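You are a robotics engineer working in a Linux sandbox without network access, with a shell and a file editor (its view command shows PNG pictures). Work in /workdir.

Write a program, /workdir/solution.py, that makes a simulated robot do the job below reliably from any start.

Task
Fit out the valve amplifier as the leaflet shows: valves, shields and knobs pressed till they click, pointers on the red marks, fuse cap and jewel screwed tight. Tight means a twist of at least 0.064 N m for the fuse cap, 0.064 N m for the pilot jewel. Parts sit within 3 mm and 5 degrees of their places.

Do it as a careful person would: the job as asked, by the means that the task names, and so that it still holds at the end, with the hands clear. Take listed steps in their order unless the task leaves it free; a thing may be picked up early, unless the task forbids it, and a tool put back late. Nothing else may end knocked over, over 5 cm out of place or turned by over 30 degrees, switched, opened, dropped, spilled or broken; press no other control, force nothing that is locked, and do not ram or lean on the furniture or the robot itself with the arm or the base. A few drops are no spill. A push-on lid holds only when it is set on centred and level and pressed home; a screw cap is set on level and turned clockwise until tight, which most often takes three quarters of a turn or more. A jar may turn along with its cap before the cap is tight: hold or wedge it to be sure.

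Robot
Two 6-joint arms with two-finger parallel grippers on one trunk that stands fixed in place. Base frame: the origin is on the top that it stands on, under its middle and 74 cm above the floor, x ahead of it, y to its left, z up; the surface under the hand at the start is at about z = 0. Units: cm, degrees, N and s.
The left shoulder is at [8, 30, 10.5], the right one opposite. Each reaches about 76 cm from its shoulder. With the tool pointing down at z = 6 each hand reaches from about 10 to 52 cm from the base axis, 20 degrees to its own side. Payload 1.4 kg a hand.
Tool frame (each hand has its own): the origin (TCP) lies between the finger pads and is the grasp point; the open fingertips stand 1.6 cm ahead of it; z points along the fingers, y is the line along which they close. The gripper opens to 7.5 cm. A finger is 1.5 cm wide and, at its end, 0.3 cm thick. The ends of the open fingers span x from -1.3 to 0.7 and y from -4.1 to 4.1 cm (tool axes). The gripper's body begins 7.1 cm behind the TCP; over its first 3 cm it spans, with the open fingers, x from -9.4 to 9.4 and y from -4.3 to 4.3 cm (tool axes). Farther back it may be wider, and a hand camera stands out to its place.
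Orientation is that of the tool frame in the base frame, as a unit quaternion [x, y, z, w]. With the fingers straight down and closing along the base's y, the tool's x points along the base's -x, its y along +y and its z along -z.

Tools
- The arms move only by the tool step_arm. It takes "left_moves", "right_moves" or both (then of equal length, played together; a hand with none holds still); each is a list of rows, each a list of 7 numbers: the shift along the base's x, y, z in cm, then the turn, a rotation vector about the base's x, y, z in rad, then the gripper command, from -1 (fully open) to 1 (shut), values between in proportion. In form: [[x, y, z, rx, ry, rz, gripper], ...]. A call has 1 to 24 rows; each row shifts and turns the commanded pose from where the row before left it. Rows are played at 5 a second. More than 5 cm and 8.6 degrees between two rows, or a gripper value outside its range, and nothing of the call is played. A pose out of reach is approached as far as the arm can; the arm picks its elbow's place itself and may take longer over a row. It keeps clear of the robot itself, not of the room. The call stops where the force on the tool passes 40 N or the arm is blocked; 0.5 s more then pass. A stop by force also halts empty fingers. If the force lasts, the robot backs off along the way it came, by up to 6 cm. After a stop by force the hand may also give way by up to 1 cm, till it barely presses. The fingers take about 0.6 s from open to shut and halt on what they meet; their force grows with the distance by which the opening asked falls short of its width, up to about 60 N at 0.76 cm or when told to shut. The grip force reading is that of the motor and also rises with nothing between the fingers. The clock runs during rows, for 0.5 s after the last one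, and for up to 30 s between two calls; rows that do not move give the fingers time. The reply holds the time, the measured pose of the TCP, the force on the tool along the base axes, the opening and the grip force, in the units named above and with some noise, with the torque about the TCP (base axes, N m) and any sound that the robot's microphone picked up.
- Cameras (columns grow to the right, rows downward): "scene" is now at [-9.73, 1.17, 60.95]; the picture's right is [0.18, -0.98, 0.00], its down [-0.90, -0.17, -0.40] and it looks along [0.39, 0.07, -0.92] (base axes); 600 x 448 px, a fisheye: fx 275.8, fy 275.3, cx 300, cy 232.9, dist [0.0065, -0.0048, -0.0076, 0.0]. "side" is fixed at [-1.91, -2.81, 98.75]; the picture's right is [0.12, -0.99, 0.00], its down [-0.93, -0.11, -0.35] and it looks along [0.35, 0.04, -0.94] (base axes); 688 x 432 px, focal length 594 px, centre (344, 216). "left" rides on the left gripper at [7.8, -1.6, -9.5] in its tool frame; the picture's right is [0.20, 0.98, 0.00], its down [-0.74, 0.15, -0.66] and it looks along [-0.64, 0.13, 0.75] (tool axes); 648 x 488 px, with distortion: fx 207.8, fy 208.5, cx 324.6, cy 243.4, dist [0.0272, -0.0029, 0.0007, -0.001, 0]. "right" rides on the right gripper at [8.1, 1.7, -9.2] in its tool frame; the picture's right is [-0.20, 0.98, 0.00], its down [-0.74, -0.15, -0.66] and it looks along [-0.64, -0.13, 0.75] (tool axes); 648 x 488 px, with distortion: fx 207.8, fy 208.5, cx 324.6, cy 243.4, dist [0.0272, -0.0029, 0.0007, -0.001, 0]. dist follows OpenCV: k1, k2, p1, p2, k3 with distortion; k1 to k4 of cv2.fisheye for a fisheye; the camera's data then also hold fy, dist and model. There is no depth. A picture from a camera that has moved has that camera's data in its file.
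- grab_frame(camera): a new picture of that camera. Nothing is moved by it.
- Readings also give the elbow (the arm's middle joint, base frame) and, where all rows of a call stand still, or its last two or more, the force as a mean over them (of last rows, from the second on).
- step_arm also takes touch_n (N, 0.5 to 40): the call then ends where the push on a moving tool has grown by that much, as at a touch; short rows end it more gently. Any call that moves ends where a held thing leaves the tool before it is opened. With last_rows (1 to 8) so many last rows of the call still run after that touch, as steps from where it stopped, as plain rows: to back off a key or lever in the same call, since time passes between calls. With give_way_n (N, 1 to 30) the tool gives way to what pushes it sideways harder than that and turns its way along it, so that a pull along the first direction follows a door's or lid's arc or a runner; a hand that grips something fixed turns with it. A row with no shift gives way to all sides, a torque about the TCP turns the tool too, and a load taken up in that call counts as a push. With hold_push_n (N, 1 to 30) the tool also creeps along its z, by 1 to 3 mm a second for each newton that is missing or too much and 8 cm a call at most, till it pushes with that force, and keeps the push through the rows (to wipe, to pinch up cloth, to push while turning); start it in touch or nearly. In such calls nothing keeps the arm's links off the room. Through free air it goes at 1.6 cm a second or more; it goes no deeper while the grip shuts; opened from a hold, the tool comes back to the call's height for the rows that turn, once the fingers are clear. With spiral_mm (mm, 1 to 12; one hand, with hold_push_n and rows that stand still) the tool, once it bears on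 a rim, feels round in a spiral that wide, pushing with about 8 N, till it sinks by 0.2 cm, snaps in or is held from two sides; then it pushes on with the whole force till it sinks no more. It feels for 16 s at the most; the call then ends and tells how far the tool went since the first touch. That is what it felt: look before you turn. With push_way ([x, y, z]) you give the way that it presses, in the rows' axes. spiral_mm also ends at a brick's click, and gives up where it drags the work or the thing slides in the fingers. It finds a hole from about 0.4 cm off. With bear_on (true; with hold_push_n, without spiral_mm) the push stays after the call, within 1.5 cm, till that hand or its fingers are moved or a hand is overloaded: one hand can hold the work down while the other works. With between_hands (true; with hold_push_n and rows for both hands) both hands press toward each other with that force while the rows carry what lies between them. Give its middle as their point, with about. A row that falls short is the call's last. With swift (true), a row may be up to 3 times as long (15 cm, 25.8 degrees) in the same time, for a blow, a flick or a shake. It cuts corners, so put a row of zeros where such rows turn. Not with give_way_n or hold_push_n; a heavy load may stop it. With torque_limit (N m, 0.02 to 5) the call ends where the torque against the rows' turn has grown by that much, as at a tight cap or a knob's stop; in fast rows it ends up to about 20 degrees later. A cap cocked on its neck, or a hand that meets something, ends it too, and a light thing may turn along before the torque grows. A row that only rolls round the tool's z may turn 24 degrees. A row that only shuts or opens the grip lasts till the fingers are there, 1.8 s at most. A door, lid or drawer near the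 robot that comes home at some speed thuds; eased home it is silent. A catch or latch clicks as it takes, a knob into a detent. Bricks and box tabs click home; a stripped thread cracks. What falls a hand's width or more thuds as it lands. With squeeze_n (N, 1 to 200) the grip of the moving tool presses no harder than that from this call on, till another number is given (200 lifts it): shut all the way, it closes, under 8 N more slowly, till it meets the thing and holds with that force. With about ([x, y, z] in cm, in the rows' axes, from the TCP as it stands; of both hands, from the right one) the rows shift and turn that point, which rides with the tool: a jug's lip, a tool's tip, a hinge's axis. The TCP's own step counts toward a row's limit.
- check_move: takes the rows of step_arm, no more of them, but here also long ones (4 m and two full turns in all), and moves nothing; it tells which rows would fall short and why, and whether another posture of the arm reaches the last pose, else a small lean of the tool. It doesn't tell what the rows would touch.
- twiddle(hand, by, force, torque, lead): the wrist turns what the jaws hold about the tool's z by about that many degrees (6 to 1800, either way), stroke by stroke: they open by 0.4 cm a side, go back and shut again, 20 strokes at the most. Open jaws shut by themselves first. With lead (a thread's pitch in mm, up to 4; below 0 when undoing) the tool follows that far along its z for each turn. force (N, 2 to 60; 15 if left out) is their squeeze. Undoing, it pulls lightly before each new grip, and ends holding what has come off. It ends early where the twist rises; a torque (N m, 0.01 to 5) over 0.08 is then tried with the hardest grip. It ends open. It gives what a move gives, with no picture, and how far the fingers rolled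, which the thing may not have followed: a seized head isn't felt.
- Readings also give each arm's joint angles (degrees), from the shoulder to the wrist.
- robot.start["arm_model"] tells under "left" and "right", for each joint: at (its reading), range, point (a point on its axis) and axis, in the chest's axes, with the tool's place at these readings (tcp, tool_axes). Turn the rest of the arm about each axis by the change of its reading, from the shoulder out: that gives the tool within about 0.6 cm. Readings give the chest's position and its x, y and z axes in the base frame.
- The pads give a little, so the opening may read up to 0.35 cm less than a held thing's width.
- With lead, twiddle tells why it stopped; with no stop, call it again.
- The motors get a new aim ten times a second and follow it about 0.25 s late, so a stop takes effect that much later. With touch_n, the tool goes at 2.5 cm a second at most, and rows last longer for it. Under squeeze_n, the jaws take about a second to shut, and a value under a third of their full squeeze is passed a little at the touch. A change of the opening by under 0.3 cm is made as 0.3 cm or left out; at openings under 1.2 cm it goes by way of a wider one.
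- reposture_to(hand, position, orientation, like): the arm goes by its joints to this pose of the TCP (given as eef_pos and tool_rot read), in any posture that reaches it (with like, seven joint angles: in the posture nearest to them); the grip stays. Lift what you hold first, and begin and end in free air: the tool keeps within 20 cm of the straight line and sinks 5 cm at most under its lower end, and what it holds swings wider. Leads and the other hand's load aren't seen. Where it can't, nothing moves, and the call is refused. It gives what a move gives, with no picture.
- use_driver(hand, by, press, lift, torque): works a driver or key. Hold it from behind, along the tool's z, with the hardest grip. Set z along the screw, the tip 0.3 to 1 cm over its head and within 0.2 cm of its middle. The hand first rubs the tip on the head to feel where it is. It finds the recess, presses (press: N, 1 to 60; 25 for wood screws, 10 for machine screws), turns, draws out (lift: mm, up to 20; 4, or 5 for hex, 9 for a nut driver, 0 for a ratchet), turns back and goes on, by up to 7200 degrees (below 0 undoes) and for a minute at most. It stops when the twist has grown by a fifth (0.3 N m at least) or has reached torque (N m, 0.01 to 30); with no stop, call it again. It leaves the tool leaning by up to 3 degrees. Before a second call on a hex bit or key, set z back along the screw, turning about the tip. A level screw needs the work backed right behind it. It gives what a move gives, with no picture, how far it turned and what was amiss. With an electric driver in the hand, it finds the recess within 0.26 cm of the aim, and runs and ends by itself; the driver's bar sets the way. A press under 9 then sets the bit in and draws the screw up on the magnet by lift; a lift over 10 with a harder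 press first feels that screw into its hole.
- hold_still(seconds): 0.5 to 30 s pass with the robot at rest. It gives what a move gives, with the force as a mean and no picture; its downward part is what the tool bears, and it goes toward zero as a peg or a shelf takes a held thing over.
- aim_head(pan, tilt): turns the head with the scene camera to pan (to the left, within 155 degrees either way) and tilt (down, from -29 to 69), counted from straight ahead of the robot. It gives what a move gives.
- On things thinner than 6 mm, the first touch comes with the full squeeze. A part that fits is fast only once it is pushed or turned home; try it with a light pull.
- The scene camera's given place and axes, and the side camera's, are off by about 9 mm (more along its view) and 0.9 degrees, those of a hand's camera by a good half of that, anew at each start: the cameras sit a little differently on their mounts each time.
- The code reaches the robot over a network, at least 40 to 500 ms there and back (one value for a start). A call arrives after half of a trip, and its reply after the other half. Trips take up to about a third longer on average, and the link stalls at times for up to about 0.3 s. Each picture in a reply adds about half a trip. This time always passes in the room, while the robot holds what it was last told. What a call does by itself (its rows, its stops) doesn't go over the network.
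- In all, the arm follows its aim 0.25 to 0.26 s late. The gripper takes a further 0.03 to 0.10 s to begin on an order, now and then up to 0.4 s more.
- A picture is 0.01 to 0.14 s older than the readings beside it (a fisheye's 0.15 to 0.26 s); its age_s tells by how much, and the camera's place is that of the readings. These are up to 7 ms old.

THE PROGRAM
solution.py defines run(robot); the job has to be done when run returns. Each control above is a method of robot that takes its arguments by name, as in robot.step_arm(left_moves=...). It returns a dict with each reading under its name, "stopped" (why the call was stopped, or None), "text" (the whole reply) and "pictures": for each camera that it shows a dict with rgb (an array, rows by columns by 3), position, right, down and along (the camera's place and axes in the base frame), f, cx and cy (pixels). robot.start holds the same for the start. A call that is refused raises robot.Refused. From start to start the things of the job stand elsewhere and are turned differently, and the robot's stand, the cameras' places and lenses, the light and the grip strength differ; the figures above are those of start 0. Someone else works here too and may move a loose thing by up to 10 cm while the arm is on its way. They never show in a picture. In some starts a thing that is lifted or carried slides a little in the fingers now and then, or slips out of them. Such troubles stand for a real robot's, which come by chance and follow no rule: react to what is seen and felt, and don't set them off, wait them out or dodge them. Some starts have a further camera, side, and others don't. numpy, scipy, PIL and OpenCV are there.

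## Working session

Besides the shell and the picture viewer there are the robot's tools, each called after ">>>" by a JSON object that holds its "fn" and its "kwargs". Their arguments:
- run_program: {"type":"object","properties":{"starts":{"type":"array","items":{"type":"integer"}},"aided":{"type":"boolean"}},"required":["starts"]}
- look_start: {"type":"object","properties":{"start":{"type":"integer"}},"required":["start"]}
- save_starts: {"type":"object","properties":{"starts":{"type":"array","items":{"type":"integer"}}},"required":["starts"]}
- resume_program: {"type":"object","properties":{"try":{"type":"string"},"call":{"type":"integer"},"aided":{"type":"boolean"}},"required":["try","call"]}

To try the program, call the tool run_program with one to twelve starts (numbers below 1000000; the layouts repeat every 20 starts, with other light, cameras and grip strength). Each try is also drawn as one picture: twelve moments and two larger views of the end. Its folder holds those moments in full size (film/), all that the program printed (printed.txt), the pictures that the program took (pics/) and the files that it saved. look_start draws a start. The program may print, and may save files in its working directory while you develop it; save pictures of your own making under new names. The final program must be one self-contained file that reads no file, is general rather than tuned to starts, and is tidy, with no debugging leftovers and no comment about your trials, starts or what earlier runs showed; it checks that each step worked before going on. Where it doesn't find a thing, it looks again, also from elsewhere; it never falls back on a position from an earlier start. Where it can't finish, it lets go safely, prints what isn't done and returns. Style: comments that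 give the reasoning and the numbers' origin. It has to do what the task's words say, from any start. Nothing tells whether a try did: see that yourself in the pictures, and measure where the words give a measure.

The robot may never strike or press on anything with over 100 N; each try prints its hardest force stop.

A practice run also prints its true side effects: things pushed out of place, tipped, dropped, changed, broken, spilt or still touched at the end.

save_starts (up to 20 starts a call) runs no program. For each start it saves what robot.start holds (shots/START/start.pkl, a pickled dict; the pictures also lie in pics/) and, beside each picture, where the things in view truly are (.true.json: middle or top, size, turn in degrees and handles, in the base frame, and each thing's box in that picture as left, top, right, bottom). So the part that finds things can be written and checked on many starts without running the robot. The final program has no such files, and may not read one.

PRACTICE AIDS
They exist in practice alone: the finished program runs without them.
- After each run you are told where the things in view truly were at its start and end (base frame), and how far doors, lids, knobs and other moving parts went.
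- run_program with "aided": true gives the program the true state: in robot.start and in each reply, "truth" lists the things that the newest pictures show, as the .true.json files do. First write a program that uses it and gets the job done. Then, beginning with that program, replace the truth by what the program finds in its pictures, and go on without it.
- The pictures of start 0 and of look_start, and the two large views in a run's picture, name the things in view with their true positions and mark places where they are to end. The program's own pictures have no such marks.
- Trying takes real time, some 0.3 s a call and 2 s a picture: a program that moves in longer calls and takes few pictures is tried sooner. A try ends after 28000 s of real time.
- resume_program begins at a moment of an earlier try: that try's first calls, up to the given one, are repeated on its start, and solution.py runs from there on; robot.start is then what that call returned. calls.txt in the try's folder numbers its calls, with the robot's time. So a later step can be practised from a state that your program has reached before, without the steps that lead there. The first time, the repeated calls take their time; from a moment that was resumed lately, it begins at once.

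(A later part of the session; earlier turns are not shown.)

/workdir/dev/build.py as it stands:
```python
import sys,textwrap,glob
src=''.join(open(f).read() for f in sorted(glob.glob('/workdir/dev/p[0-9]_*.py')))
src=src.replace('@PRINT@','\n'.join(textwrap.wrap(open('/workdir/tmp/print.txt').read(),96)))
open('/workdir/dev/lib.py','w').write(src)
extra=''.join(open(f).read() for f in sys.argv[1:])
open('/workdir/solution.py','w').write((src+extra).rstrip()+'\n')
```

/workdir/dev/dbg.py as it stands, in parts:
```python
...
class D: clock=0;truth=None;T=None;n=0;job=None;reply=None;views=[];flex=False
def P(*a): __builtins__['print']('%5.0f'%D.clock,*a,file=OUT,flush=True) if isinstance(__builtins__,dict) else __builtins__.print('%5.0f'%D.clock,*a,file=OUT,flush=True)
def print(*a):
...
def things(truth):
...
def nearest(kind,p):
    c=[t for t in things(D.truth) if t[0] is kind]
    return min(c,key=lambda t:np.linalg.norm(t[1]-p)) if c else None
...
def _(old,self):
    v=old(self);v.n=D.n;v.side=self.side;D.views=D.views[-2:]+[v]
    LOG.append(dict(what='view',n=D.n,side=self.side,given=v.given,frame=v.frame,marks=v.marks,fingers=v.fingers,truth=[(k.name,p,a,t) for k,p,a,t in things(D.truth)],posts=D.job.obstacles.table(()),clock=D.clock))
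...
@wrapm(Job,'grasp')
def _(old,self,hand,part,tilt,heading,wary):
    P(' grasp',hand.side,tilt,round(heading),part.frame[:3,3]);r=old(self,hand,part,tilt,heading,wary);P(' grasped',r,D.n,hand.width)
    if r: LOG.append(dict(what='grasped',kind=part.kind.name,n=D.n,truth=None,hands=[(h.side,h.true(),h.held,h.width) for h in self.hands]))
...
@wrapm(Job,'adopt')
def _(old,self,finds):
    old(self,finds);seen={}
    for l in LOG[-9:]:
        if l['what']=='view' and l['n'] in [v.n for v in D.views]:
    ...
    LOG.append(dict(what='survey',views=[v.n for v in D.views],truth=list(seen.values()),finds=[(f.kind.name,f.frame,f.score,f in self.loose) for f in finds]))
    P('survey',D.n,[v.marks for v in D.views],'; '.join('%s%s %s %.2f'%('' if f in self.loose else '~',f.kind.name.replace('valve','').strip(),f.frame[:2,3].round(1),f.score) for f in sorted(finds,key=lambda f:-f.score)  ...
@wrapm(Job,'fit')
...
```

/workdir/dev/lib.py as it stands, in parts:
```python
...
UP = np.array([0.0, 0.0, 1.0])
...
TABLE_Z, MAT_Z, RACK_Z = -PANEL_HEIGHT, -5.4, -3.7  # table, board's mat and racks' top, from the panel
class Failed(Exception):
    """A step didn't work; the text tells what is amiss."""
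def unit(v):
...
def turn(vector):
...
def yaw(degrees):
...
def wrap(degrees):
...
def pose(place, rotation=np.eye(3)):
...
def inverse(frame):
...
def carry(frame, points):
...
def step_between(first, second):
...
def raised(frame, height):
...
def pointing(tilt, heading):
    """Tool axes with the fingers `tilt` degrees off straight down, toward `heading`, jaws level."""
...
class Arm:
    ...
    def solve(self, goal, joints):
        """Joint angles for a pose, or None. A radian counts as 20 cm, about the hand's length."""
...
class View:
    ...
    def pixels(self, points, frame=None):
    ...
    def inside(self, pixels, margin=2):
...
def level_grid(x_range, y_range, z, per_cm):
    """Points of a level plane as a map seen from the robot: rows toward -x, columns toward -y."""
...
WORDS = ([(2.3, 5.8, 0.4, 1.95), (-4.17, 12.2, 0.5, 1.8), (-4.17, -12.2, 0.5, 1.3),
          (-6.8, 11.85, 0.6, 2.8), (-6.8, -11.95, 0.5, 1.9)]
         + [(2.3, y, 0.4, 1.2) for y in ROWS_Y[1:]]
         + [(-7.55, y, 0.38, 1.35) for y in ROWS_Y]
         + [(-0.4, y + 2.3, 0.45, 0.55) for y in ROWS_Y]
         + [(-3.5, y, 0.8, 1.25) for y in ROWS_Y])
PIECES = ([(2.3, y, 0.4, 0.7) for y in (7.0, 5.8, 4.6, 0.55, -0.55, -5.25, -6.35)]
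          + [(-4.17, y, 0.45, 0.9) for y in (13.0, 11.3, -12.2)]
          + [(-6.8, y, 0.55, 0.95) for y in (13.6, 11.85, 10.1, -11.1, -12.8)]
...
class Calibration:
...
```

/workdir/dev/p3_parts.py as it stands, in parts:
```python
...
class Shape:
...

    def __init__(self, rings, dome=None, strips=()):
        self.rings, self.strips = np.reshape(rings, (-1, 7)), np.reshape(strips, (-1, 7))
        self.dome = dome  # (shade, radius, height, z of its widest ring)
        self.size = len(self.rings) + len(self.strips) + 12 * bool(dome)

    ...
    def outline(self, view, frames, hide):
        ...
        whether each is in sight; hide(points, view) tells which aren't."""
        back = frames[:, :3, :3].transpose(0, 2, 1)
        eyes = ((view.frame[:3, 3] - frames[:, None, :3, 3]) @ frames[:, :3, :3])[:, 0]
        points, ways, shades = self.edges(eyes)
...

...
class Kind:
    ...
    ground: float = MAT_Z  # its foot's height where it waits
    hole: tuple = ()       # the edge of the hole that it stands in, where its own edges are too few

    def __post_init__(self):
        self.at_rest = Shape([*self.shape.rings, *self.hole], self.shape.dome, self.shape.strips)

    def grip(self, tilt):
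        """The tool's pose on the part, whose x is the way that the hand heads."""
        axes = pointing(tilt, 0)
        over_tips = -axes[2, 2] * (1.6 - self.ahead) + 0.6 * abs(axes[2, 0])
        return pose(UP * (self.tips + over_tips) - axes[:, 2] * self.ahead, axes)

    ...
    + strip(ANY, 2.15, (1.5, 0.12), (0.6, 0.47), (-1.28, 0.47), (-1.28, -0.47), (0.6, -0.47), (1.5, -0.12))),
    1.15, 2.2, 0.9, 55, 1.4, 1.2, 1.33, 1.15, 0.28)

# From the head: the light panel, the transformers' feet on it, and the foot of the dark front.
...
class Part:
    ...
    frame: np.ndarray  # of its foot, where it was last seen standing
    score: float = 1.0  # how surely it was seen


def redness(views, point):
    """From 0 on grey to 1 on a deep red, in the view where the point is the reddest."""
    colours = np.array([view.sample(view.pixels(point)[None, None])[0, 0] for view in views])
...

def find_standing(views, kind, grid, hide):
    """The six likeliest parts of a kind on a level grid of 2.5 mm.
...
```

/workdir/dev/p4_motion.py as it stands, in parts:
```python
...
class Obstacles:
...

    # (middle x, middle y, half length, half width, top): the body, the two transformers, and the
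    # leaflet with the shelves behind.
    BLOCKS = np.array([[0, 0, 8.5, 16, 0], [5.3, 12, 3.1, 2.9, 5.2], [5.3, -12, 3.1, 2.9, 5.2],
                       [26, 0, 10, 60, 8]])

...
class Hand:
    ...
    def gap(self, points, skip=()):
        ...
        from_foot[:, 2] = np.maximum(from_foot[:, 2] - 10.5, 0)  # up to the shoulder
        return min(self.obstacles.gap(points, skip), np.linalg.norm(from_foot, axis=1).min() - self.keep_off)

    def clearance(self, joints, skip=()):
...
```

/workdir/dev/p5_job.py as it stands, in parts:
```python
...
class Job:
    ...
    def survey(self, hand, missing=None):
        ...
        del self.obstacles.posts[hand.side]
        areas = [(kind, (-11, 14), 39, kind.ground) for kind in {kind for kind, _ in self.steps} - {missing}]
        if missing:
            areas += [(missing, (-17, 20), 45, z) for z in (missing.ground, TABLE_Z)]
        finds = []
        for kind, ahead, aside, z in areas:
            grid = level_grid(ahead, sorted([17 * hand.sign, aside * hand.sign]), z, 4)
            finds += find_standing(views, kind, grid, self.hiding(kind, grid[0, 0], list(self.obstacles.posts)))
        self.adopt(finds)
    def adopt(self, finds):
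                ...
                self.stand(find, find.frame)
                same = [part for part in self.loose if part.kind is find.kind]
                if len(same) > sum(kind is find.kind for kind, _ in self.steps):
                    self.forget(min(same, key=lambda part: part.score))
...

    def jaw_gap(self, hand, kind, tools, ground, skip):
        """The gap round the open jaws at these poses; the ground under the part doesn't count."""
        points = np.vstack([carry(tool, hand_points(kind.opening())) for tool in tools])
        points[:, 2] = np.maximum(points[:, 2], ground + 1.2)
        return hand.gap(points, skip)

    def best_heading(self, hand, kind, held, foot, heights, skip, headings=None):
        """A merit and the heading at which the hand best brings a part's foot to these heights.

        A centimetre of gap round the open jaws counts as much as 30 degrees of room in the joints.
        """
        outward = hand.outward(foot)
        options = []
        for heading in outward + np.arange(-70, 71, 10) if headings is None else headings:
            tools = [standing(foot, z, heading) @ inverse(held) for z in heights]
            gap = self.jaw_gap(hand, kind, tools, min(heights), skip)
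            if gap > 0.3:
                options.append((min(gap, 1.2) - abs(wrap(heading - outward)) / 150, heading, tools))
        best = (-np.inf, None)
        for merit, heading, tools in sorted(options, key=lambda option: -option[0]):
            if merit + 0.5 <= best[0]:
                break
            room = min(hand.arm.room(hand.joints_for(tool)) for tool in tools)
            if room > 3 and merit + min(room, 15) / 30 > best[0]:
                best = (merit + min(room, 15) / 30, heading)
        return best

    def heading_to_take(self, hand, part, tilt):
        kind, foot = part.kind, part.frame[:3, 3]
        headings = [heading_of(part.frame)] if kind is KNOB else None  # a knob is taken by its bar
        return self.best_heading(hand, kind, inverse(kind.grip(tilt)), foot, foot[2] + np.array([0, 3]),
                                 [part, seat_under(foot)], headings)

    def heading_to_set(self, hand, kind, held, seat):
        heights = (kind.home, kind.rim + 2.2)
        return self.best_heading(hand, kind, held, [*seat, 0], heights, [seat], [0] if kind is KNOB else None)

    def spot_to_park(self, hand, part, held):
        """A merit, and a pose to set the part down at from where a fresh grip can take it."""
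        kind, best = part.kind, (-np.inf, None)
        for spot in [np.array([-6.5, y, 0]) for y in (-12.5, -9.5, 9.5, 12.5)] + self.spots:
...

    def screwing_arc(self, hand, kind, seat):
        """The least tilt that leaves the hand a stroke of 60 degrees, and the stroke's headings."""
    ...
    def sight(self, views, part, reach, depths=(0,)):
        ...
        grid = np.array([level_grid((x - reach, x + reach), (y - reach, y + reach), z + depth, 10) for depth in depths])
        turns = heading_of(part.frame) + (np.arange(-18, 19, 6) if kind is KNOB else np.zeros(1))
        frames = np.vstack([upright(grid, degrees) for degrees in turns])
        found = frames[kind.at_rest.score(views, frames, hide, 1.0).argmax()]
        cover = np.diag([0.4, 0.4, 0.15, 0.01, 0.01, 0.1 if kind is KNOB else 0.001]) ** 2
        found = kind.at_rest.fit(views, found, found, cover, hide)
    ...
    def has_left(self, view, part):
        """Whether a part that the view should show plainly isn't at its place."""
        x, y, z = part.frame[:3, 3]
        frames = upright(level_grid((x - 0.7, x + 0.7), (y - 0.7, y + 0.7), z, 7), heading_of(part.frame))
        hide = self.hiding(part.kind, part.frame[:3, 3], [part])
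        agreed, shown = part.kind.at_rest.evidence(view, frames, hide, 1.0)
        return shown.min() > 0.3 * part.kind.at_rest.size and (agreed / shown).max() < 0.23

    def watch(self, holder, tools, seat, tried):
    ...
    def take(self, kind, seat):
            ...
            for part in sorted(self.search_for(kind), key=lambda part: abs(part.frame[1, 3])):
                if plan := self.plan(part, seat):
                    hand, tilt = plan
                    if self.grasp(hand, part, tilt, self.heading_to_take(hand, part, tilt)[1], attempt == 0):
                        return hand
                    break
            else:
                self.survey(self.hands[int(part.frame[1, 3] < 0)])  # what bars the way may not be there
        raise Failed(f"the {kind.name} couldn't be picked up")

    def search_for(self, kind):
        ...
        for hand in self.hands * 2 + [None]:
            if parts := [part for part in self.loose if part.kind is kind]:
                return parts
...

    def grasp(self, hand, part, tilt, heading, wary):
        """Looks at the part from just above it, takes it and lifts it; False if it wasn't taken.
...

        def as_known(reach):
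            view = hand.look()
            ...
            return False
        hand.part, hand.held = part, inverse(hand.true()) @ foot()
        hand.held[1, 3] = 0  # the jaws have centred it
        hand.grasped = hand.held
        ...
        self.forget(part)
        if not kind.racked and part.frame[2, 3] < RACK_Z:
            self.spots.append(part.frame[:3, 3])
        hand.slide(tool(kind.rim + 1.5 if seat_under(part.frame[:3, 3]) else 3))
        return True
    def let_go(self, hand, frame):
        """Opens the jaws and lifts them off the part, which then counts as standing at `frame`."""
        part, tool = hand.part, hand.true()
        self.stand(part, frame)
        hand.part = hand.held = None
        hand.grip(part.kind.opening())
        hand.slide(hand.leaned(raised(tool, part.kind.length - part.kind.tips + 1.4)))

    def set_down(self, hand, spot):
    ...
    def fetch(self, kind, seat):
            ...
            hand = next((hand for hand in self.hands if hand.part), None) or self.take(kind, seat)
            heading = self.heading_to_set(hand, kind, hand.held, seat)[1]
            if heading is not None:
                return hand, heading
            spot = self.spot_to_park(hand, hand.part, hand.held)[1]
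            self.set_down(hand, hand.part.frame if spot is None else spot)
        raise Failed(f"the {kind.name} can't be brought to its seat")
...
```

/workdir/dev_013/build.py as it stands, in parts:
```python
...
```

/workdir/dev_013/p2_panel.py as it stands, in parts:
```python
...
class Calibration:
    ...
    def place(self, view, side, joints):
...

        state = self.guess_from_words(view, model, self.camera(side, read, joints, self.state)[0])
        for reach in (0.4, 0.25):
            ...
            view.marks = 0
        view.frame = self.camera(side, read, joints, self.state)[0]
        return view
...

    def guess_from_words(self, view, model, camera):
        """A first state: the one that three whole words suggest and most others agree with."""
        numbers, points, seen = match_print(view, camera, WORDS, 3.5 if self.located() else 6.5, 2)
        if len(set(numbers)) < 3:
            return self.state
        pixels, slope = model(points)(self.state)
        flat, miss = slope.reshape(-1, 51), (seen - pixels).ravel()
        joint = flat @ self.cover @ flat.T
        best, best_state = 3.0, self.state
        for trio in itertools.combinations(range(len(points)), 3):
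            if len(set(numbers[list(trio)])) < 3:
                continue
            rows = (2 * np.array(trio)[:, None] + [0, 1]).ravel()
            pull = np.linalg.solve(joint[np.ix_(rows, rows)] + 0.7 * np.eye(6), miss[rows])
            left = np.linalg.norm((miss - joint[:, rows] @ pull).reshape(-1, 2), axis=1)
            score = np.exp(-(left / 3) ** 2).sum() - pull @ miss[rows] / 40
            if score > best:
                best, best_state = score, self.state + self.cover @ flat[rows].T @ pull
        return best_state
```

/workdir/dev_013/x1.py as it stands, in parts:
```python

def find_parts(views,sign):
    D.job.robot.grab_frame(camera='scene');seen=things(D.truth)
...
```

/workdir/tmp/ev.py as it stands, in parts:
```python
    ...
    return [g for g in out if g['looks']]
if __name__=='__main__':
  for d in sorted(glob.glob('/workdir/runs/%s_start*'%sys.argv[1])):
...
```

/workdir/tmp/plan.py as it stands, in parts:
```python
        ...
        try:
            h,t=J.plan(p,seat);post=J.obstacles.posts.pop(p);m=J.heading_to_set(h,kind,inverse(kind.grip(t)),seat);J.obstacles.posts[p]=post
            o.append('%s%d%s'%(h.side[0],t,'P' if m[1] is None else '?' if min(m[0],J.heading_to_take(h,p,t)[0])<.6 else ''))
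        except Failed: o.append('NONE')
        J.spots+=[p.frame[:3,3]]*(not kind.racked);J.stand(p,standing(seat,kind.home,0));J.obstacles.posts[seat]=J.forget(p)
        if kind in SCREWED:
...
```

```bash
cd /workdir/tmp && cat > rp.py <<'EOF'
# replay the calibration over a run's first N views
from rl import *
import lib
def start_of(r):
    s=int(r.d.split('start')[-1]);f='/workdir/shots/%d/start.pkl'%s
    return pickle.load(open(f if os.path.exists(f) else '/workdir/shots/%d/start.pkl'%(s%20),'rb'))
def replay(r,upto=10**9,hook=None):
    class R: start=start_of(r)
    J=Job(R);c=J.calibration
    ns=sorted(r.v);l0=r.v[ns[0]]
    # chassis from the first placed view
    good=[r.v[n] for n in ns if r.v[n]['marks']>10][:3]
    T=good[0]['given']@inverse(good[0]['frame']);c.set_chassis(*T[:2,3],heading_of(T),2.0)
    q={h.side:h.joints for h in J.hands};cal={'left':[],'right':[]};out=[]
    for n in ns:
        if n>upto: break
        l=r.v[n];v=r.view(n);sd=l['side'];read=v.given@inverse(c.seats[sd]);j=c.arms[sd].solve(read,q[sd])
        if j is None: j=c.arms[sd].solve(read,c.arms[sd].at)
        q[sd]=j;old=v.frame;om=v.marks
        if hook: hook(c,v,sd,j,read)
        c.place(v,sd,j);out.append((n,sd,om,v.marks,old,v))
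        if len(cal[sd])<5:
            cal[sd].append(v)
            if len(cal[sd])==5: c.learn_fingertips(sd,cal[sd])
    return out
if __name__=='__main__':
    r=Run(sys.argv[1]);last=r.events('survey')[1]['views'][-1]
    def hook(c,v,sd,j,read):
        cam=c.camera(sd,read,j,c.state)[0]
        nu,p,s=match_print(v,cam,WORDS,3.5,2);nu2,p2,s2=match_print(v,cam,PIECES,.4,1)
        print(v.n,sd,'words',nu,(s-v.pixels(p,cam)).round(0).tolist() if len(nu)<8 and len(nu) else '','pieces',len(nu2))
    for n,sd,om,m,old,v in replay(r,last,hook): print(n,sd,om,m,step_between(old,v.frame)*[1,1,1,57,57,57])
EOF
python3 rp.py 014_start25
```

```text
6 left words [ 0  0  1  1  3  3  5  5  6  6  7  7  8  8  9  9 10 10 11 11 12 13 13 14 15 15]  pieces 48
8 left words [ 0  0  1  2  2  3  4  5  5  6  6  7  7  8  8  9  9 10 10 11 11 12 12 13 13 14 14 15 15]  pieces 8
10 left words [ 0  0  1  1  3  3  5  5  6  6  7  7  8  8 10 10 11 11 12 12 13 13 14 14 15 15]  pieces 44
12 left words [ 0  1  1  2  2  3  3  4  4  5  5  6  6  7  7  8  8  9  9 10 10 11 11 12 12 13 13 14 14 15 15]  pieces 38
14 left words [ 0  1  1  2  2  3  3  4  5  5  6  6  7  7  8  9  9 10 10 11 11 12 12 13 14 14 15 15]  pieces 50
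16 left words [ 0  1 10 10] [[6.0, 3.0], [2.0, 3.0], [5.0, 4.0], [-10.0, 30.0]] pieces 7
18 left words [ 0  0  1  1  3  3  5  5 10 10 11 11 13]  pieces 7
20 left words [ 0  0  1  1  3  3  5 10 10 11 11 12 12 13 13 14]  pieces 0
22 right words [ 0  0  2  2  4  4  5  5  6  6  8  8  9  9 10 11 12 12 13 13 14 14 15 15]  pieces 4
24 right words [ 0  0  1  1  2  3  3  5  6  7  8  8  9  9 10 10 11 11 12 12 13 13 14 14 15 15]  pieces 7
26 right words [ 0  2  2  4  4  5  5  6  6  8  8  9  9 10 10 11 12 12 13 13 14 14 15 15]  pieces 39
28 right words [ 0  0  1  1  2  2  3  3  4  4  5  6  7  7  8  8  9  9 10 10 11 12 12 13 13 14 14 15 15]  pieces 41
30 right words [ 0  1  1  2  2  3  3  4  5  5  6  6  7  8  8  9  9 10 10 11 11 12 12 13 14 14 15 15]  pieces 48
32 right words [2 6 6] [[-5.0, 1.0], [-8.0, 1.0], [-22.0, 8.0]] pieces 3
34 right words [ 2  2  4  6 12 12] [[-4.0, -7.0], [20.0, -58.0], [-5.0, -8.0], [-5.0, -6.0], [-72.0, 32.0], [-80.0, 42.0]] pieces 1
36 right words [ 2 11 11 12 12 15] [[43.0, -40.0], [-9.0, 9.0], [-49.0, 14.0], [-48.0, 16.0], [-15.0, 19.0], [-38.0, 19.0]] pieces 0
6 left 47 47 [ 0.   -0.   -0.    0.01  0.   -0.  ]
8 left 49 49 [ 0. -0.  0.  0.  0.  0.]
10 left 44 44 [-0.   -0.   -0.    0.   -0.01 -0.  ]
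12 left 47 47 [-0.  0. -0. -0. -0. -0.]
14 left 49 49 [ 0.  0. -0. -0. -0. -0.]
16 left 7 7 [ 0.    0.   -0.01 -0.   -0.01 -0.  ]
18 left 18 18 [ 0.01  0.    0.   -0.01  0.02 -0.01]
20 left 21 21 [ 0.   -0.   -0.   -0.    0.01  0.  ]
22 right 43 43 [-0.  0. -0.  0. -0. -0.]
24 right 42 42 [-0.  0. -0. -0. -0. -0.]
26 right 39 39 [ 0. -0.  0.  0.  0.  0.]
28 right 44 44 [-0.  0. -0. -0. -0.  0.]
30 right 48 48 [ 0.  0.  0. -0.  0. -0.]
32 right 0 0 [-0.02 -0.    0.01 -0.01 -0.   -0.01]
34 right 0 0 [-0.02 -0.02  0.01 -0.   -0.01  0.  ]
36 right 0 0 [-0.03 -0.03  0.01 -0.03 -0.01 -0.  ]
```

```bash
cd /workdir && cp -r dev dev_014 && python3 - <<'EOF'
p='dev/p2_panel.py';s=open(p).read()
old=s[s.index("        state = self.guess_from_words(view, model,"):s.index("        view.frame = self.camera(side, read, joints, self.state)[0]")]
new='''        def camera(state):
            return self.camera(side, read, joints, state)[0]

        for state in (*self.guess_from_words(view, model, camera(self.state)), self.state):
            for reach in (0.4, 0.25):
                _, points, seen = match_print(view, camera(state), PIECES, reach, 1)
                if len(points) < 4:
                    break
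                state, cover = self.updated(model(points), seen, 0.25, state)
            else:
                marks = int((np.linalg.norm(model(points)(state)[0] - seen, axis=1) < 0.8).sum())
                if marks >= max(4, 0.6 * len(points)):
                    self.state, self.cover, view.marks = state, cover, marks
                    break
'''
s=s.replace(old,new).replace("view.frame = self.camera(side, read, joints, self.state)[0]","view.frame = camera(self.state)")
old=s[s.index("    def guess_from_words"):]
new='''    def guess_from_words(self, view, model, camera):
        """A list with the state that up to three whole words suggest and most others agree with."""
        numbers, points, seen = match_print(view, camera, WORDS, 3.5 if self.located() else 6.5, 2)
        if not len(points):
            return []
        pixels, slope = model(points)(self.state)
        flat, miss = slope.reshape(-1, 51), (seen - pixels).ravel()
        joint = flat @ self.cover @ flat.T
        best, guesses = 0.5 if self.located() else 3.0, []  # the rows look alike while the place is vague
        for size in (1, 2, 3):
            for chosen in map(np.array, itertools.combinations(range(len(points)), size)):
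                rows = (2 * chosen[:, None] + [0, 1]).ravel()
                pull = np.linalg.solve(joint[np.ix_(rows, rows)] + 0.7 * np.eye(2 * size), miss[rows])
                left = np.linalg.norm((miss - joint[:, rows] @ pull).reshape(-1, 2), axis=1)
                score = np.exp(-(left / 3) ** 2).sum() - pull @ miss[rows] / 40
                if score > best:
                    best, guesses = score, [self.state + self.cover @ flat[rows].T @ pull]
        return guesses

'''
s=s.replace(old,new);open(p,'w').write(s)
EOF
tail -c 200 dev/p2_panel.py | od -c | tail -3; python3 dev/build.py dev/dbg.py; cd tmp; cat > rp2.py <<'EOF'
from rp import *
for d in sys.argv[1:]:
    r=Run(d);last=r.events('survey')[1]['views'][-1]
    print(d,' '.join('%d>%d%s'%(om,m,'' if np.abs(step_between(old,v.frame)[:3]).max()<.08 else str(step_between(old,v.frame)[:3].round(1))) for n,sd,om,m,old,v in replay(r,last)),flush=True)
EOF
time python3 rp2.py 014_start25 014_start20 014_start23 014_start24 014_start26 014_start28 014_start29 014_start31
```

```text
0000260                                   r   e   t   u   r   n       g
0000300   u   e   s   s   e   s  \n  \n
0000310
014_start25 47>47 49>49 44>44 47>47 49>49 7>7 18>18 21>21 43>43 42>42 39>39 44>44 48>48 0>0 0>8[ 0.1 -0.   0.1] 0>0[0.1 0.1 0. ]
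014_start20 45>45 48>48 43>43 46>46 49>49 7>7 9>9 15>15 46>46 42>42 40>40 45>45 48>48 0>0[-0.1 -0.1  0. ] 0>7[-0.6  0.1  0.1] 0>5[-0.6  0.1  0. ]
014_start23 41>41 44>44 41>41 47>47 50>50 6>6 12>12 17>17 46>46 44>44 41>41 46>46 48>48 0>0 0>10[-0.1 -0.   0.2] 13>13
014_start24 44>44 40>40 41>41 48>48 48>48 0>5[-0.2 -0.1  0.3] 8>8 12>12 45>45 42>42 41>41 47>47 48>48 0>0 0>9[-0.2  0.   0.3] 12>12
014_start26 47>47 44>44 41>41 48>48 47>47 6>6 9>9 12>12 41>41 47>47 41>41 47>47 48>48 0>0 0>11[-0.3  0.1  0.2] 14>14
014_start28 36>36 38>38 40>40 49>49 48>47 5>5 0>6[0.1 0.  0.1] 12>12 48>48 42>42 41>41 48>48 48>48 0>0 7>7 14>14
014_start29 42>42 47>47 43>43 47>47 49>49 7>7 14>14 19>19 46>46 45>44 35>35 47>47 49>49 0>0 0>12[-0.4  0.1  0.3] 17>17
014_start31 46>46 41>41 41>41 46>46 49>49 5>5 8>8 7>7 44>44 48>48 41>41 48>48 48>48 0>0 0>8[-0.  -0.   0.2] 13>13
real	0m28.960s
user	0m15.625s
sys	0m0.700s
```

```bash
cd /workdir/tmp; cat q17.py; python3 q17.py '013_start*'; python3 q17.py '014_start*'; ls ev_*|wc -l
```

```text
from rl import *
for d in sorted(glob.glob('/workdir/runs/%s_start*'%sys.argv[1])):
    if not os.path.exists(d+'/log.pkl'): continue
    R=Run(d);known=[];out=[]
    for l in R.v.values():
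        for k,p,a,t in l['truth']:
            if abs(p[1])<16 and abs(p[0])<9 or min(np.linalg.norm(f[0][:3,3]-p) for f in l['fingers'])<6 and p[2]>-4: continue
            if not any(k==k2 and np.linalg.norm(p-p2)<.7 for k2,p2 in known):
                known.append((k,p))
                if l['n']>36 and not any(e['what']=='grasped' and e['kind']==k and 0<l['n']-e['n']<16 for e in R.log): out.append('%s@%d %s yaw %.0f tilt %d'%(k,l['n'],p.round(1),a,t))
    print(d[-11:],*out,sep=' | ')
14
```

```bash
cd /workdir/tmp && python3 q17.py 013; python3 q17.py 014; cat ../runs/014_start30/out.txt | grep -v -E "settle|press|measure|heard" | tail -25 | cut -c1-260
```

```text
/013_start0
013_start10
013_start12 | pointer knob@620 [  0.3 -24.4  -5.4] yaw 33 tilt 0
013_start14
013_start17 | valve shield@275 [  3.2 -31.3  -5.4] yaw 1 tilt 0
/013_start2 | valve shield@198 [ -2.2 -27.5  -5.4] yaw 0 tilt 0
/013_start3 | pointer knob@584 [  0.1 -19.   -5.4] yaw 32 tilt 0
/013_start4
/013_start5
/013_start7
/013_start8 | valve shield@47 [ -1.8 -29.4  -5.4] yaw -1 tilt 0
/013_start9
014_start20
014_start21
014_start22
014_start23
014_start24
014_start25 | fuse cap@439 [-2.9 25.2 -5.4] yaw 3 tilt 0
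014_start26 | valve shield@219 [ -2.  -31.7  -5.4] yaw 0 tilt 0
014_start27
014_start28
014_start29
014_start30 | valve shield@50 [  3.9 -23.4  -6.8] yaw 62 tilt 90
014_start31
    job.work()
    ~~~~~~~~^^
  File "solution.py", line 1637, in work
    self.insist(self.fit, kind, seat)
    ~~~~~~~~~~~^^^^^^^^^^^^^^^^^^^^^^
  File "solution.py", line 1626, in insist
    return action(*arguments)
  File "solution.py", line 1706, in <lambda>
    old=getattr(cls,name);setattr(cls,name,lambda self,*a,**k:f(old,self,*a,**k))
                                                              ~^^^^^^^^^^^^^^^^^
  File "solution.py", line 1758, in _
    P('==',kind.name,seat,'call',D.n,'cpu %.0f'%time.process_time());return old(self,kind,seat)
                                                                            ~~~^^^^^^^^^^^^^^^^
  File "solution.py", line 1595, in fit
    hand, heading = self.fetch(kind, seat)
                    ~~~~~~~~~~^^^^^^^^^^^^
  File "solution.py", line 1585, in fetch
    hand = next((hand for hand in self.hands if hand.part), None) or self.take(kind, seat)
                                                                     ~~~~~~~~~^^^^^^^^^^^^
  File "solution.py", line 1417, in take
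    self.survey(self.hands[part.frame[1, 3] < 0])  # what bars the way may not be there
                ~~~~~~~~~~^^^^^^^^^^^^^^^^^^^^^^
TypeError: list indices must be integers or slices, not numpy.bool

  686 END 407 cpu 103
```

```bash
cd /workdir/tmp && cat mont.py; cat > q24.py <<'EOF'
from rl import *
r=Run('014_start30');c=np.array([3.9,-23.4,-3.9]);ims=[]
for n in sorted(r.v):
    l=r.v[n]
    if n<45 or l['side']!='right' or np.linalg.norm(l['frame'][:3,3]-c)>29: continue
    v=r.view(n);u=v.pixels(c)
    if not v.inside(u,20): continue
    k=300/ (2*5.5*208/np.linalg.norm(v.frame[:3,3]-c));M=np.array([[-k,0,150+k*u[0]],[0,-k,150+k*u[1]]])
    a=cv2.warpAffine(v.rgb,M,(300,300),flags=cv2.INTER_CUBIC).clip(0,255).astype(np.uint8)[...,::-1].copy()
    cv2.putText(a,'%d %s'%(n,(v.frame[:3,3]-c).round()),(2,12),0,.42,(0,255,255),1);ims.append((n,v.frame[:3,3],a))
keep=[]
for n,e,a in ims:
    if all(np.linalg.norm(e-e2)>3 for _,e2,_ in keep): keep.append((n,e,a))
print(len(ims),len(keep));keep=[a for _,_,a in keep][:15]
while len(keep)%5: keep.append(keep[0]*0)
cv2.imwrite('a.png',np.vstack([np.hstack(keep[i:i+5]) for i in range(0,len(keep),5)]))
EOF
python3 q24.py
```

```text
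import cv2,numpy as np,sys
def mont(files,out,cols=2,rot=True,scale=1,crop=None,label=True):
    ims=[]
    for f in files:
        a=cv2.imread(f) if isinstance(f,str) else f
        if crop: a=a[crop[1]:crop[3],crop[0]:crop[2]]
        if rot: a=a[::-1,::-1].copy()
        if scale!=1: a=cv2.resize(a,None,fx=scale,fy=scale,interpolation=cv2.INTER_CUBIC if scale>1 else cv2.INTER_AREA)
        if label and isinstance(f,str): cv2.putText(a,f.split('/')[-1][:-4],(4,14),0,0.5,(0,255,0),1)
        ims.append(a)
    H=max(i.shape[0] for i in ims);W=max(i.shape[1] for i in ims)
    ims=[cv2.copyMakeBorder(i,0,H-i.shape[0],0,W-i.shape[1],0) for i in ims]
    while len(ims)%cols: ims.append(ims[0]*0)
    cv2.imwrite(out,np.vstack([np.hstack(ims[i:i+cols]) for i in range(0,len(ims),cols)]))
33 9
```

View /workdir/tmp/a.png

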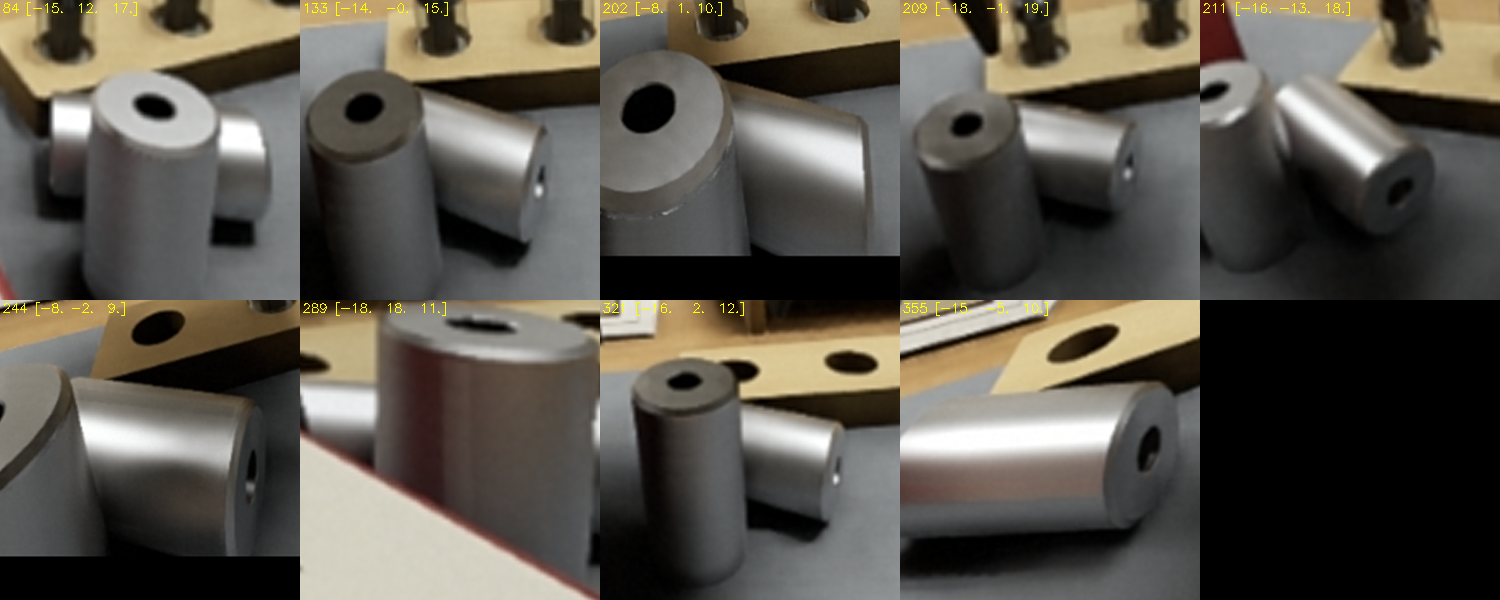

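```bash
cd /workdir && python3 - <<'EOF'
def sub(p,*pairs):
    s=open(p).read()
    for a,b in zip(pairs[::2],pairs[1::2]):
        assert s.count(a)==1,(a,s.count(a))
        s=s.replace(a,b)
    open(p,'w').write(s)
open('tmp/sub.py','w').write('''def sub(p,*pairs):
    p='/workdir/dev/'+p;s=open(p).read()
    for a,b in zip(pairs[::2],pairs[1::2]):
        assert s.count(a)==1,(a,s.count(a))
        s=s.replace(a,b)
    open(p,'w').write(s)
def between(p,a,b,new):
    p='/workdir/dev/'+p;s=open(p).read();assert s.count(a)==1,a;i=s.index(a);j=s.index(b,i) if b else len(s)
    open(p,'w').write(s[:i]+new+s[j:])
''')
EOF
cd tmp && python3 - <<'EOF'
from sub import *
sub('p3_parts.py',
'''    def __init__(self, rings, dome=None, strips=()):
''','''    def __init__(self, rings, dome=None, strips=(), lie=np.eye(4)):
''',
'''        self.size = len(self.rings)''','''        self.lie = lie  # for a part on its side: its own frame in an upright one under its middle
        self.size = len(self.rings)''',
'''        back = frames[:, :3, :3].transpose(0, 2, 1)
''','''        frames = frames @ self.lie
        back = frames[:, :3, :3].transpose(0, 2, 1)
''',
'''    hole: tuple = ()       # the edge of the hole that it stands in, where its own edges are too few

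    def __post_init__(self):
        self.at_rest = Shape([*self.shape.rings, *self.hole], self.shape.dome, self.shape.strips)
''','''    hole: tuple = ()       # the edge of the hole that it stands in, where its own edges are too few
    twists: tuple = ()     # the headings, from its own, at which it can be taken; any if none

    def __post_init__(self):
        shape = self.shape
        self.at_rest = Shape([*shape.rings, *self.hole], shape.dome, shape.strips, shape.lie)
''',
'''    def grip(self, tilt):
        """The tool's pose on the part, whose x is the way that the hand heads."""
        axes = pointing(tilt, 0)
        over_tips = -axes[2, 2] * (1.6 - self.ahead) + 0.6 * abs(axes[2, 0])
''','''    def grip(self, tilt, twist=0):
        """The tool's pose on the part; the hand heads `twist` degrees off the part's x."""
        axes = pointing(tilt, twist)
        over_tips = -axes[2, 2] * (1.6 - self.ahead) + 0.6 * abs(axes[2, 0])
''',
'''    1.15, 2.2, 0.9, 55, 1.4, 1.2, 1.33, 1.15, 0.28)
''','''    1.15, 2.2, 0.9, 55, 1.4, 1.2, 1.33, 1.15, 0.28, twists=(0,))

# Two ways of taking a part only to set it down better. The jaws can hold a knob's skirt up to 33
# degrees off its bar before they touch that, and a fallen shield has to be stood up.
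SKIRT = dataclasses.replace(KNOB, width=2.2, squeeze=30, tips=0.35, twists=(-28, 28))
FALLEN = dataclasses.replace(SHIELD, radius=3, length=3, tips=0.4, ahead=0.8, twists=(0, 180), shape=Shape(
    sides(ANY, (1.51, 0.1), (1.51, 5.6)) + arc(ANY, 1.5, 0) + arc(ANY, 1.42, 5.85),
    lie=pose([-SHIELD.length / 2, 0, SHIELD.radius], turn([0, np.pi / 2, 0]))))
SHIELD_HOLE = Shape(arc(ANY, 0.48, 5.85, 0, 330), lie=FALLEN.shape.lie)
PLAIN = {SKIRT: KNOB, FALLEN: SHIELD}
''',
'''    score: float = 1.0  # how surely it was seen
''','''    score: float = 1.0  # how surely it was seen

    def serves_as(self, kind):
        return PLAIN.get(self.kind, self.kind) is PLAIN.get(kind, kind)
''')
between('p3_parts.py','def find_standing(',None,'''def top_end_ahead(views, frame, hide):
    """Whether a fallen shield's top, with the small hole, is toward the frame's x or the other way."""
    votes = 0
    for view, way in itertools.product(views, (1, -1)):
        turned = frame @ pose(np.zeros(3), yaw(90 - 90 * way))
        if unit(carry(inverse(turned), view.frame[:3, 3]) - [3, 0, 1.5])[0] > 0.25:  # that end faces the eye
            near = level_grid((-0.3, 0.3), (-0.3, 0.3), 0, 10)
            agreed, shown = SHIELD_HOLE.evidence(view, turned @ upright(near), hide, 0.7)
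            votes += way * (agreed.max() - 0.35 * shown.mean())
    return votes > 0


def find_parts(views, kind, grid, hide):
    """The six likeliest parts of a kind on a level grid of 2.5 mm.

    Away from the panel's print each view is a few millimetres off, so each may shift the part.
    """
    shape, scores, parts = Shape(kind.at_rest.rings, kind.at_rest.dome, (), kind.shape.lie), -1, []
    for degrees in range(0, 180, 12) if kind is FALLEN else [0]:  # the round edges first
        frames, agreed, shown = upright(grid, degrees), 0, 0
        for view in views:
            sums = shape.evidence(view, frames, hide, 1.0).reshape(2, *grid.shape[:2])
            agreed, shown = agreed + cv2.dilate(sums[0], np.ones((3, 3))), shown + sums[1]
        scores = np.maximum(scores, agreed / np.maximum(shown, 0.5 * shape.size * len(views)))
    turns = np.arange(0, 360, 8) if kind.twists else [0]
    for _ in range(6):
        x, y, z = peak = grid[np.unravel_index(scores.argmax(), scores.shape)]
        scores[np.linalg.norm(grid - peak, axis=-1) < 1.5] = -1
        near = level_grid((x - 0.5, x + 0.5), (y - 0.5, y + 0.5), z, 8).reshape(-1, 3)
        frames = np.vstack([upright(near, degrees) for degrees in turns])
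        sums = np.array([kind.at_rest.evidence(view, frames, hide, 0.7) for view in views])
        sums = sums.reshape(len(views), 2, len(turns), len(near))
        best = sums[:, 0].max(-1).sum(0).argmax()
        agreed, shown = sums[:, 0, best], sums[:, 1, best].mean(-1)
        place = np.average(near[agreed.argmax(-1)], 0, np.maximum(agreed.max(-1), 0.01))
        score = agreed.max(-1).sum() / max(shown.sum(), 0.5 * kind.at_rest.size * len(views))
        frame = standing(place, z, turns[best])
        if kind is JEWEL:  # its few edges fit many a round thing, but nothing else is so red
            score += 0.4 * redness(views, place + UP * 1.5) - 0.2
        if kind is FALLEN and not top_end_ahead(views, frame, hide):
            frame = standing(place, z, turns[best] + 180)
        parts.append(Part(kind, frame, score))
    return parts

''')
sub('p5_job.py','find_standing','find_parts')
EOF
cd .. && python3 dev/build.py dev/dbg.py && cd tmp && cat > q25.py <<'EOF'
from rl import *
import time
r=Run('014_start30')
for e in r.events('survey'): print(e['views'],[r.v[n]['side'] for n in e['views']])
e=r.events('survey')
for ns in (e[2]['views'],e[3]['views'],e[4]['views']):
  vs=[r.view(n) for n in ns];sg=1 if vs[0].side=='left' else -1
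  job=Job.__new__(Job);job.obstacles=Obstacles()
  for z in (MAT_Z,):
    t=time.time();grid=level_grid((-17,20),sorted([17*sg,45*sg]),z,4)
    f=find_parts(vs,FALLEN,grid,job.hiding(FALLEN,grid[0,0]))
    print(ns,z,'%.0fs'%(time.time()-t),[(p.frame[:2,3].round(1).tolist(),round(heading_of(p.frame)),round(float(p.score),2)) for p in f])
EOF
python3 q25.py; ls ev_*|wc -l
```

```text
[16, 18, 20] ['left', 'left', 'left']
[32, 34, 36] ['right', 'right', 'right']
[207, 209, 211] ['right', 'right', 'right']
[403, 405, 407] ['left', 'left', 'left']
22Traceback (most recent call last):
  File "/workdir/tmp/q25.py", line 6, in <module>
    for ns in (e[2]['views'],e[3]['views'],e[4]['views']):
                                           ~^^^
IndexError: list index out of range
```

```bash
cd /workdir/tmp && sed -i "s/^for ns in .*/for ns in (e[2]['views'],[399,401,403,405,407]):/" q25.py && python3 q25.py
```

```text
[16, 18, 20] ['left', 'left', 'left']
[32, 34, 36] ['right', 'right', 'right']
[207, 209, 211] ['right', 'right', 'right']
[403, 405, 407] ['left', 'left', 'left']
[207, 209, 211] -5.4 18s [([19.2, -37.9], -96, 0.41), ([19.4, -29.9], 88, 0.41), ([19.4, -23.7], 0, 0.38), ([12.8, -17.7], 116, 0.39), ([12.3, -31.7], -88, 0.42), ([12.3, -37.4], -84, 0.43)]
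[399, 401, 403, 405, 407] -5.4 25s [([19.4, 20.0], 88, 0.51), ([13.4, 17.1], -92, 0.43), ([13.4, 18.9], -88, 0.41), ([6.9, 23.4], 0, 0.37), ([9.1, 18.7], -88, 0.37), ([7.0, 32.2], 0, 0.35)]
```

```bash
cd /workdir/tmp && python3 - <<'EOF'
from sub import *
p='p5_job.py'
between(p,'        areas = [(kind, (-11, 14)','        finds = []','''        areas = [(kind, (-11, 14), 39, kind.ground) for kind in {kind for kind, _ in self.steps} - {missing}]
        if missing:  # a shield is tall enough to fall over when it is moved
            kinds = [missing] + [FALLEN] * (missing is SHIELD)
            areas += [(kind, (-17, 17), 45, z) for kind in kinds for z in (kind.ground, TABLE_Z)]
''')
sub(p,'''                same = [part for part in self.loose if part.kind is find.kind]
                if len(same) > sum(kind is find.kind for kind, _ in self.steps):''',
'''                same = [part for part in self.loose if part.serves_as(find.kind)]
                if len(same) > sum(find.serves_as(kind) for kind, _ in self.steps):''',
'''if parts := [part for part in self.loose if part.kind is kind]:''','''if parts := [part for part in self.loose if part.serves_as(kind)]:''')
between(p,'    def jaw_gap(','    def screwing_arc','''    def jaw_gap(self, hand, kind, tools, ground, skip):
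        """The gap round the open jaws at these poses; the fingertips may come near the ground."""
        points = hand_points(kind.opening())
        least = np.where(points[:, 2] > -0.5, max(ground, RACK_Z if kind.racked else MAT_Z) + 1.2, -np.inf)
        points = np.array([carry(tool, points) for tool in tools])
        points[..., 2] = np.maximum(points[..., 2], least)
        return hand.gap(points.reshape(-1, 3), skip)

    def best_heading(self, hand, kind, held, foot, heights, skip, headings=None):
        """A merit and the heading at which the hand best brings a part's foot to these heights.

        A centimetre of gap round the open jaws counts as much as 30 degrees of room in the joints.
        """
        outward, options = hand.outward(foot), []
        jaws = inverse(held)[:3, 1]
        twist = np.degrees(np.arctan2(-jaws[0], jaws[1]))  # the hand's heading on the part
        for heading in outward - twist + np.arange(-90, 91, 10) if headings is None else headings:
            tools = [standing(foot, z, heading) @ inverse(held) for z in heights]
            gap = self.jaw_gap(hand, kind, tools, min(heights), skip)
            if gap > 0.3:
                options.append((min(gap, 1.2) - abs(wrap(heading + twist - outward)) / 150, heading, tools))
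        best = (-np.inf, None)
        for merit, heading, tools in sorted(options, key=lambda option: -option[0]):
            if merit + 0.5 <= best[0]:
                break
            room = min(hand.arm.room(hand.joints_for(tool)) for tool in tools)
            if room > 3 and merit + min(room, 15) / 30 > best[0]:
                best = (merit + min(room, 15) / 30, heading)
        return best

    def heading_to_set(self, hand, kind, held, seat):
        heights = (kind.home, kind.rim + 2.2)
        return self.best_heading(hand, kind, held, [*seat, 0], heights, [seat], [0] if kind is KNOB else None)

    def spot_to_park(self, hand, part, kind, held):
        """A merit, and a pose to set the part down at from where a fresh grip can take it."""
        plain, best = PLAIN.get(kind, kind), (-np.inf, None)
        for spot in [np.array([-6.5, y, 0]) for y in (-12.5, -9.5, 9.5, 12.5)] + self.spots:
            if not kind.racked and self.obstacles.gap(spot + plain.hull() + UP * 2, [part]) > 1.5:
                heights = spot[2] + np.array([0, 2])
                again, heading = self.best_heading(hand, plain, inverse(plain.grip(25)), spot, heights, [part])
                if again > best[0]:
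                    merit, heading = self.best_heading(hand, kind, held, spot, heights, [part],
                                                       [heading] if plain is KNOB else None)
                    if min(merit, again) > best[0]:
                        best = (min(merit, again), standing(spot, spot[2], heading))
        return best

    def plan(self, part, seat):
        """How best to take a part (hand, kind of grip, tilt, twist and the part's heading) so as to
        fit it, else so as to park it where it is easier to get at, else None."""
        kind, foot, best = part.kind, part.frame[:3, 3], (-np.inf, None)
        hands = [hand for hand in self.hands if foot[1] * hand.sign > -16]
        headings = [heading_of(part.frame)] if kind.twists else None
        ways = [(False, kind, range(0, 50, 5))] * (kind is not FALLEN) + [(True, kind, range(-40, 55, 5))]
        post = self.obstacles.posts.pop(part)
        for parking, way, tilts in ways + [(True, SKIRT, range(-20, 50, 5))] * (kind is KNOB):
            for hand, tilt, twist in itertools.product(hands, sorted(tilts, key=abs), way.twists or [0]):
                held, toll = inverse(way.grip(tilt, twist)), abs(tilt) / 80  # a steep grip is the surer one
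                merit, heading = self.best_heading(hand, way, held, foot, foot[2] + np.array([0, 3]),
                                                   [seat_under(foot)], headings)
                if merit - toll > best[0]:
                    onward = (self.spot_to_park(hand, part, way, held @ way.shape.lie) if parking
                              else self.heading_to_set(hand, way, held, seat))
                    if min(merit, onward[0]) - toll > best[0]:
                        best = (min(merit, onward[0]) - toll, (hand, way, tilt, twist, heading))
            if best[1]:
                break
        self.obstacles.posts[part] = post
        return best[1]

''')
sub(p,'''        turns = heading_of(part.frame) + (np.arange(-18, 19, 6) if kind is KNOB else np.zeros(1))''',
'''        turns = heading_of(part.frame) + (np.arange(-18, 19, 6) if kind.twists else np.zeros(1))''',
'''0.1 if kind is KNOB else 0.001]''','''0.1 if kind.twists else 0.001]''')
between(p,'''                if plan := self.plan(part, seat):''','''        raise Failed(f"the {kind.name} couldn't''','''                if plan := self.plan(part, seat):
                    if self.grasp(part, *plan, wary=attempt == 0):
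                        return plan[0]
                    break
            else:  # what bars the way may not be there, nor may the part
                self.doubted += [part] * (attempt > 0)
                self.survey(self.hands[int(part.frame[1, 3] < 0)])
''')
between(p,'''    def grasp(self''','''        def as_known''','''    def grasp(self, part, hand, kind, tilt, twist, heading, wary):
        """Looks at the part from just above it, takes it and lifts it; False if it wasn't taken.

        Someone may have moved it, or (which a `wary` hand checks) a neighbour into the hand's way.
        """
        over = kind.length - kind.tips
        part.frame = standing(part.frame[:2, 3], part.frame[2, 3], heading)

        def tool(rise=0):
            return hand.leaned(raised(part.frame, rise) @ kind.grip(tilt, twist))

''')
sub(p,'''        hand.part, hand.held = part, inverse(hand.true()) @ foot()
''','''        hand.part, part.kind = part, kind
        hand.held = inverse(hand.true()) @ part.frame @ kind.shape.lie
''',
'''        if not kind.racked and part.frame[2, 3] < RACK_Z:
            self.spots.append(part.frame[:3, 3])
''','''        x, y, z = part.frame[:3, 3]
        if z < RACK_Z and kind.racked:
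            self.obstacles.posts[x, y] = (x, y, 3, RACK_Z)  # its piece of the rack
        elif z < RACK_Z and kind is not FALLEN:
            self.spots.append(part.frame[:3, 3])
''',
'''        part, tool = hand.part, hand.true()
        self.stand(part, frame)
        hand.part = hand.held = None
        hand.grip(part.kind.opening())
''','''        part, tool = hand.part, hand.true()
        hand.part = hand.held = None
        hand.grip(part.kind.opening())
        part.kind = PLAIN.get(part.kind, part.kind)
        self.stand(part, frame)
''',
'''            heading = self.heading_to_set(hand, kind, hand.held, seat)[1]
            if heading is not None:
                return hand, heading
            spot = self.spot_to_park(hand, hand.part, hand.held)[1]
''','''            heading = self.heading_to_set(hand, kind, hand.held, seat)[1]
            if heading is not None and hand.part.kind is kind:
                return hand, heading
            spot = self.spot_to_park(hand, hand.part, hand.part.kind, hand.held)[1]
''')
sub('p4_motion.py','''        return min(self.obstacles.gap(points, skip), np.linalg.norm(from_foot, axis=1).min() - self.keep_off)
''','''        return min(self.obstacles.gap(points, skip), np.linalg.norm(from_foot, axis=1).min() - self.keep_off)
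''','''    # (middle x, middle y, half length, half width, top): the body, the two transformers, and the
    # leaflet with the shelves behind.''','''    # (middle x, middle y, half length, half width, top): the body, the two transformers, the
    # leaflet with the shelves behind, and the mat.''','''[26, 0, 10, 60, 8]])''','''[26, 0, 10, 60, 8], [0, 0, 60, 60, MAT_Z]])''')
sub('dbg.py','''def _(old,self,hand,part,tilt,heading,wary):
    P(' grasp',hand.side,tilt,round(heading),part.frame[:3,3]);r=old(self,hand,part,tilt,heading,wary)''','''def _(old,self,part,hand,kind,tilt,twist,heading,wary):
    P(' grasp',hand.side,tilt,round(heading),'SPARE %d'%twist if kind in PLAIN else '',part.frame[:3,3]);r=old(self,part,hand,kind,tilt,twist,heading,wary)''',
'''    c=[t for t in things(D.truth) if t[0] is kind]''','''    c=[t for t in things(D.truth) if t[0] is PLAIN.get(kind,kind)]''',
'''D.views=D.views[-2:]+[v]''','''D.views=D.views[-4:]+[v]''',
'''def _(old,self,finds):
    old(self,finds);seen={}
    for l in LOG[-9:]:''','''def _(old,self,finds):
    old(self,finds);seen={};D.views=D.views[-(5 if any(f.frame[2,3]<-6 for f in finds) else 3):]
    for l in LOG[-19:]:''',
"""f.kind.name.replace('valve','').strip(),f.frame""","""('FALLEN%d'%heading_of(f.frame) if f.kind is FALLEN else f.kind.name.replace('valve','').strip()),f.frame""")
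EOF
cd .. && python3 dev/build.py dev/dbg.py && cd tmp && python3 - <<'EOF'
s=open('plan.py').read()
a=s.index("        try:\n            h,t=J.plan");b=s.index("        J.spots+=")
s=s[:a]+'''        pl=J.plan(p,seat)
        if pl:
            h,k,t,tw,hd=pl;post=J.obstacles.posts.pop(p);m=J.heading_to_set(h,kind,inverse(k.grip(t,tw)),seat);J.obstacles.posts[p]=post
            o.append('%s%d%s'%(h.side[0],t,'S' if k is SKIRT else 'P' if m[1] is None else '?' if m[0]<.6 else ''))
        else: o.append('NONE')
        if kind.racked: J.obstacles.posts[tuple(p.frame[:2,3])]=(*p.frame[:2,3],3,RACK_Z)
'''+s[b:]
open('plan.py','w').write(s)
EOF
time python3 plan.py 0 5 8 9 10 12 25; ls ev_*|wc -l
```

```text
0 [33.3  2.1] l20 l25 l25 r40 r40 r40 r35 r35 r40 l10 l20/15 l20/25 r30 r20 r20
5 [27.5 -2.6] l15 l25 l25 r40 r40 r40 r35 r30 r45 l10 l10/10 l20/25 r0P r20 r0P
8 [27.5 -3. ] l15 l25 l25 r40 r40 r40 r35 r35 r40 l10 l10/10 l20/25 r0P r20 r20
9 [32.5  7. ] l15 l25 l20 r40 r40 r40 r40 r40 r45 l10 l20/15 l20/25 r40 r25 r20
10 [32.5 -3. ] l20 l25 l25 r40 r40 r40 r30 r40 r45 l10 l20/15 l25/25 r20 r25 r25
12 [32.8  5.4] l15 l25 l20 r40 r40 r40 r35 r35 r45 l10 l20/15 l20/25 r35 r20 r20
25 [27.5 -2.6] l15 l25 l25 r40 r40 r40 r35 r30 r45 l10 l10/10 l20/25 r0P r20 r0P
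24
real	0m39.879s
user	0m39.940s
sys	0m0.036s
```

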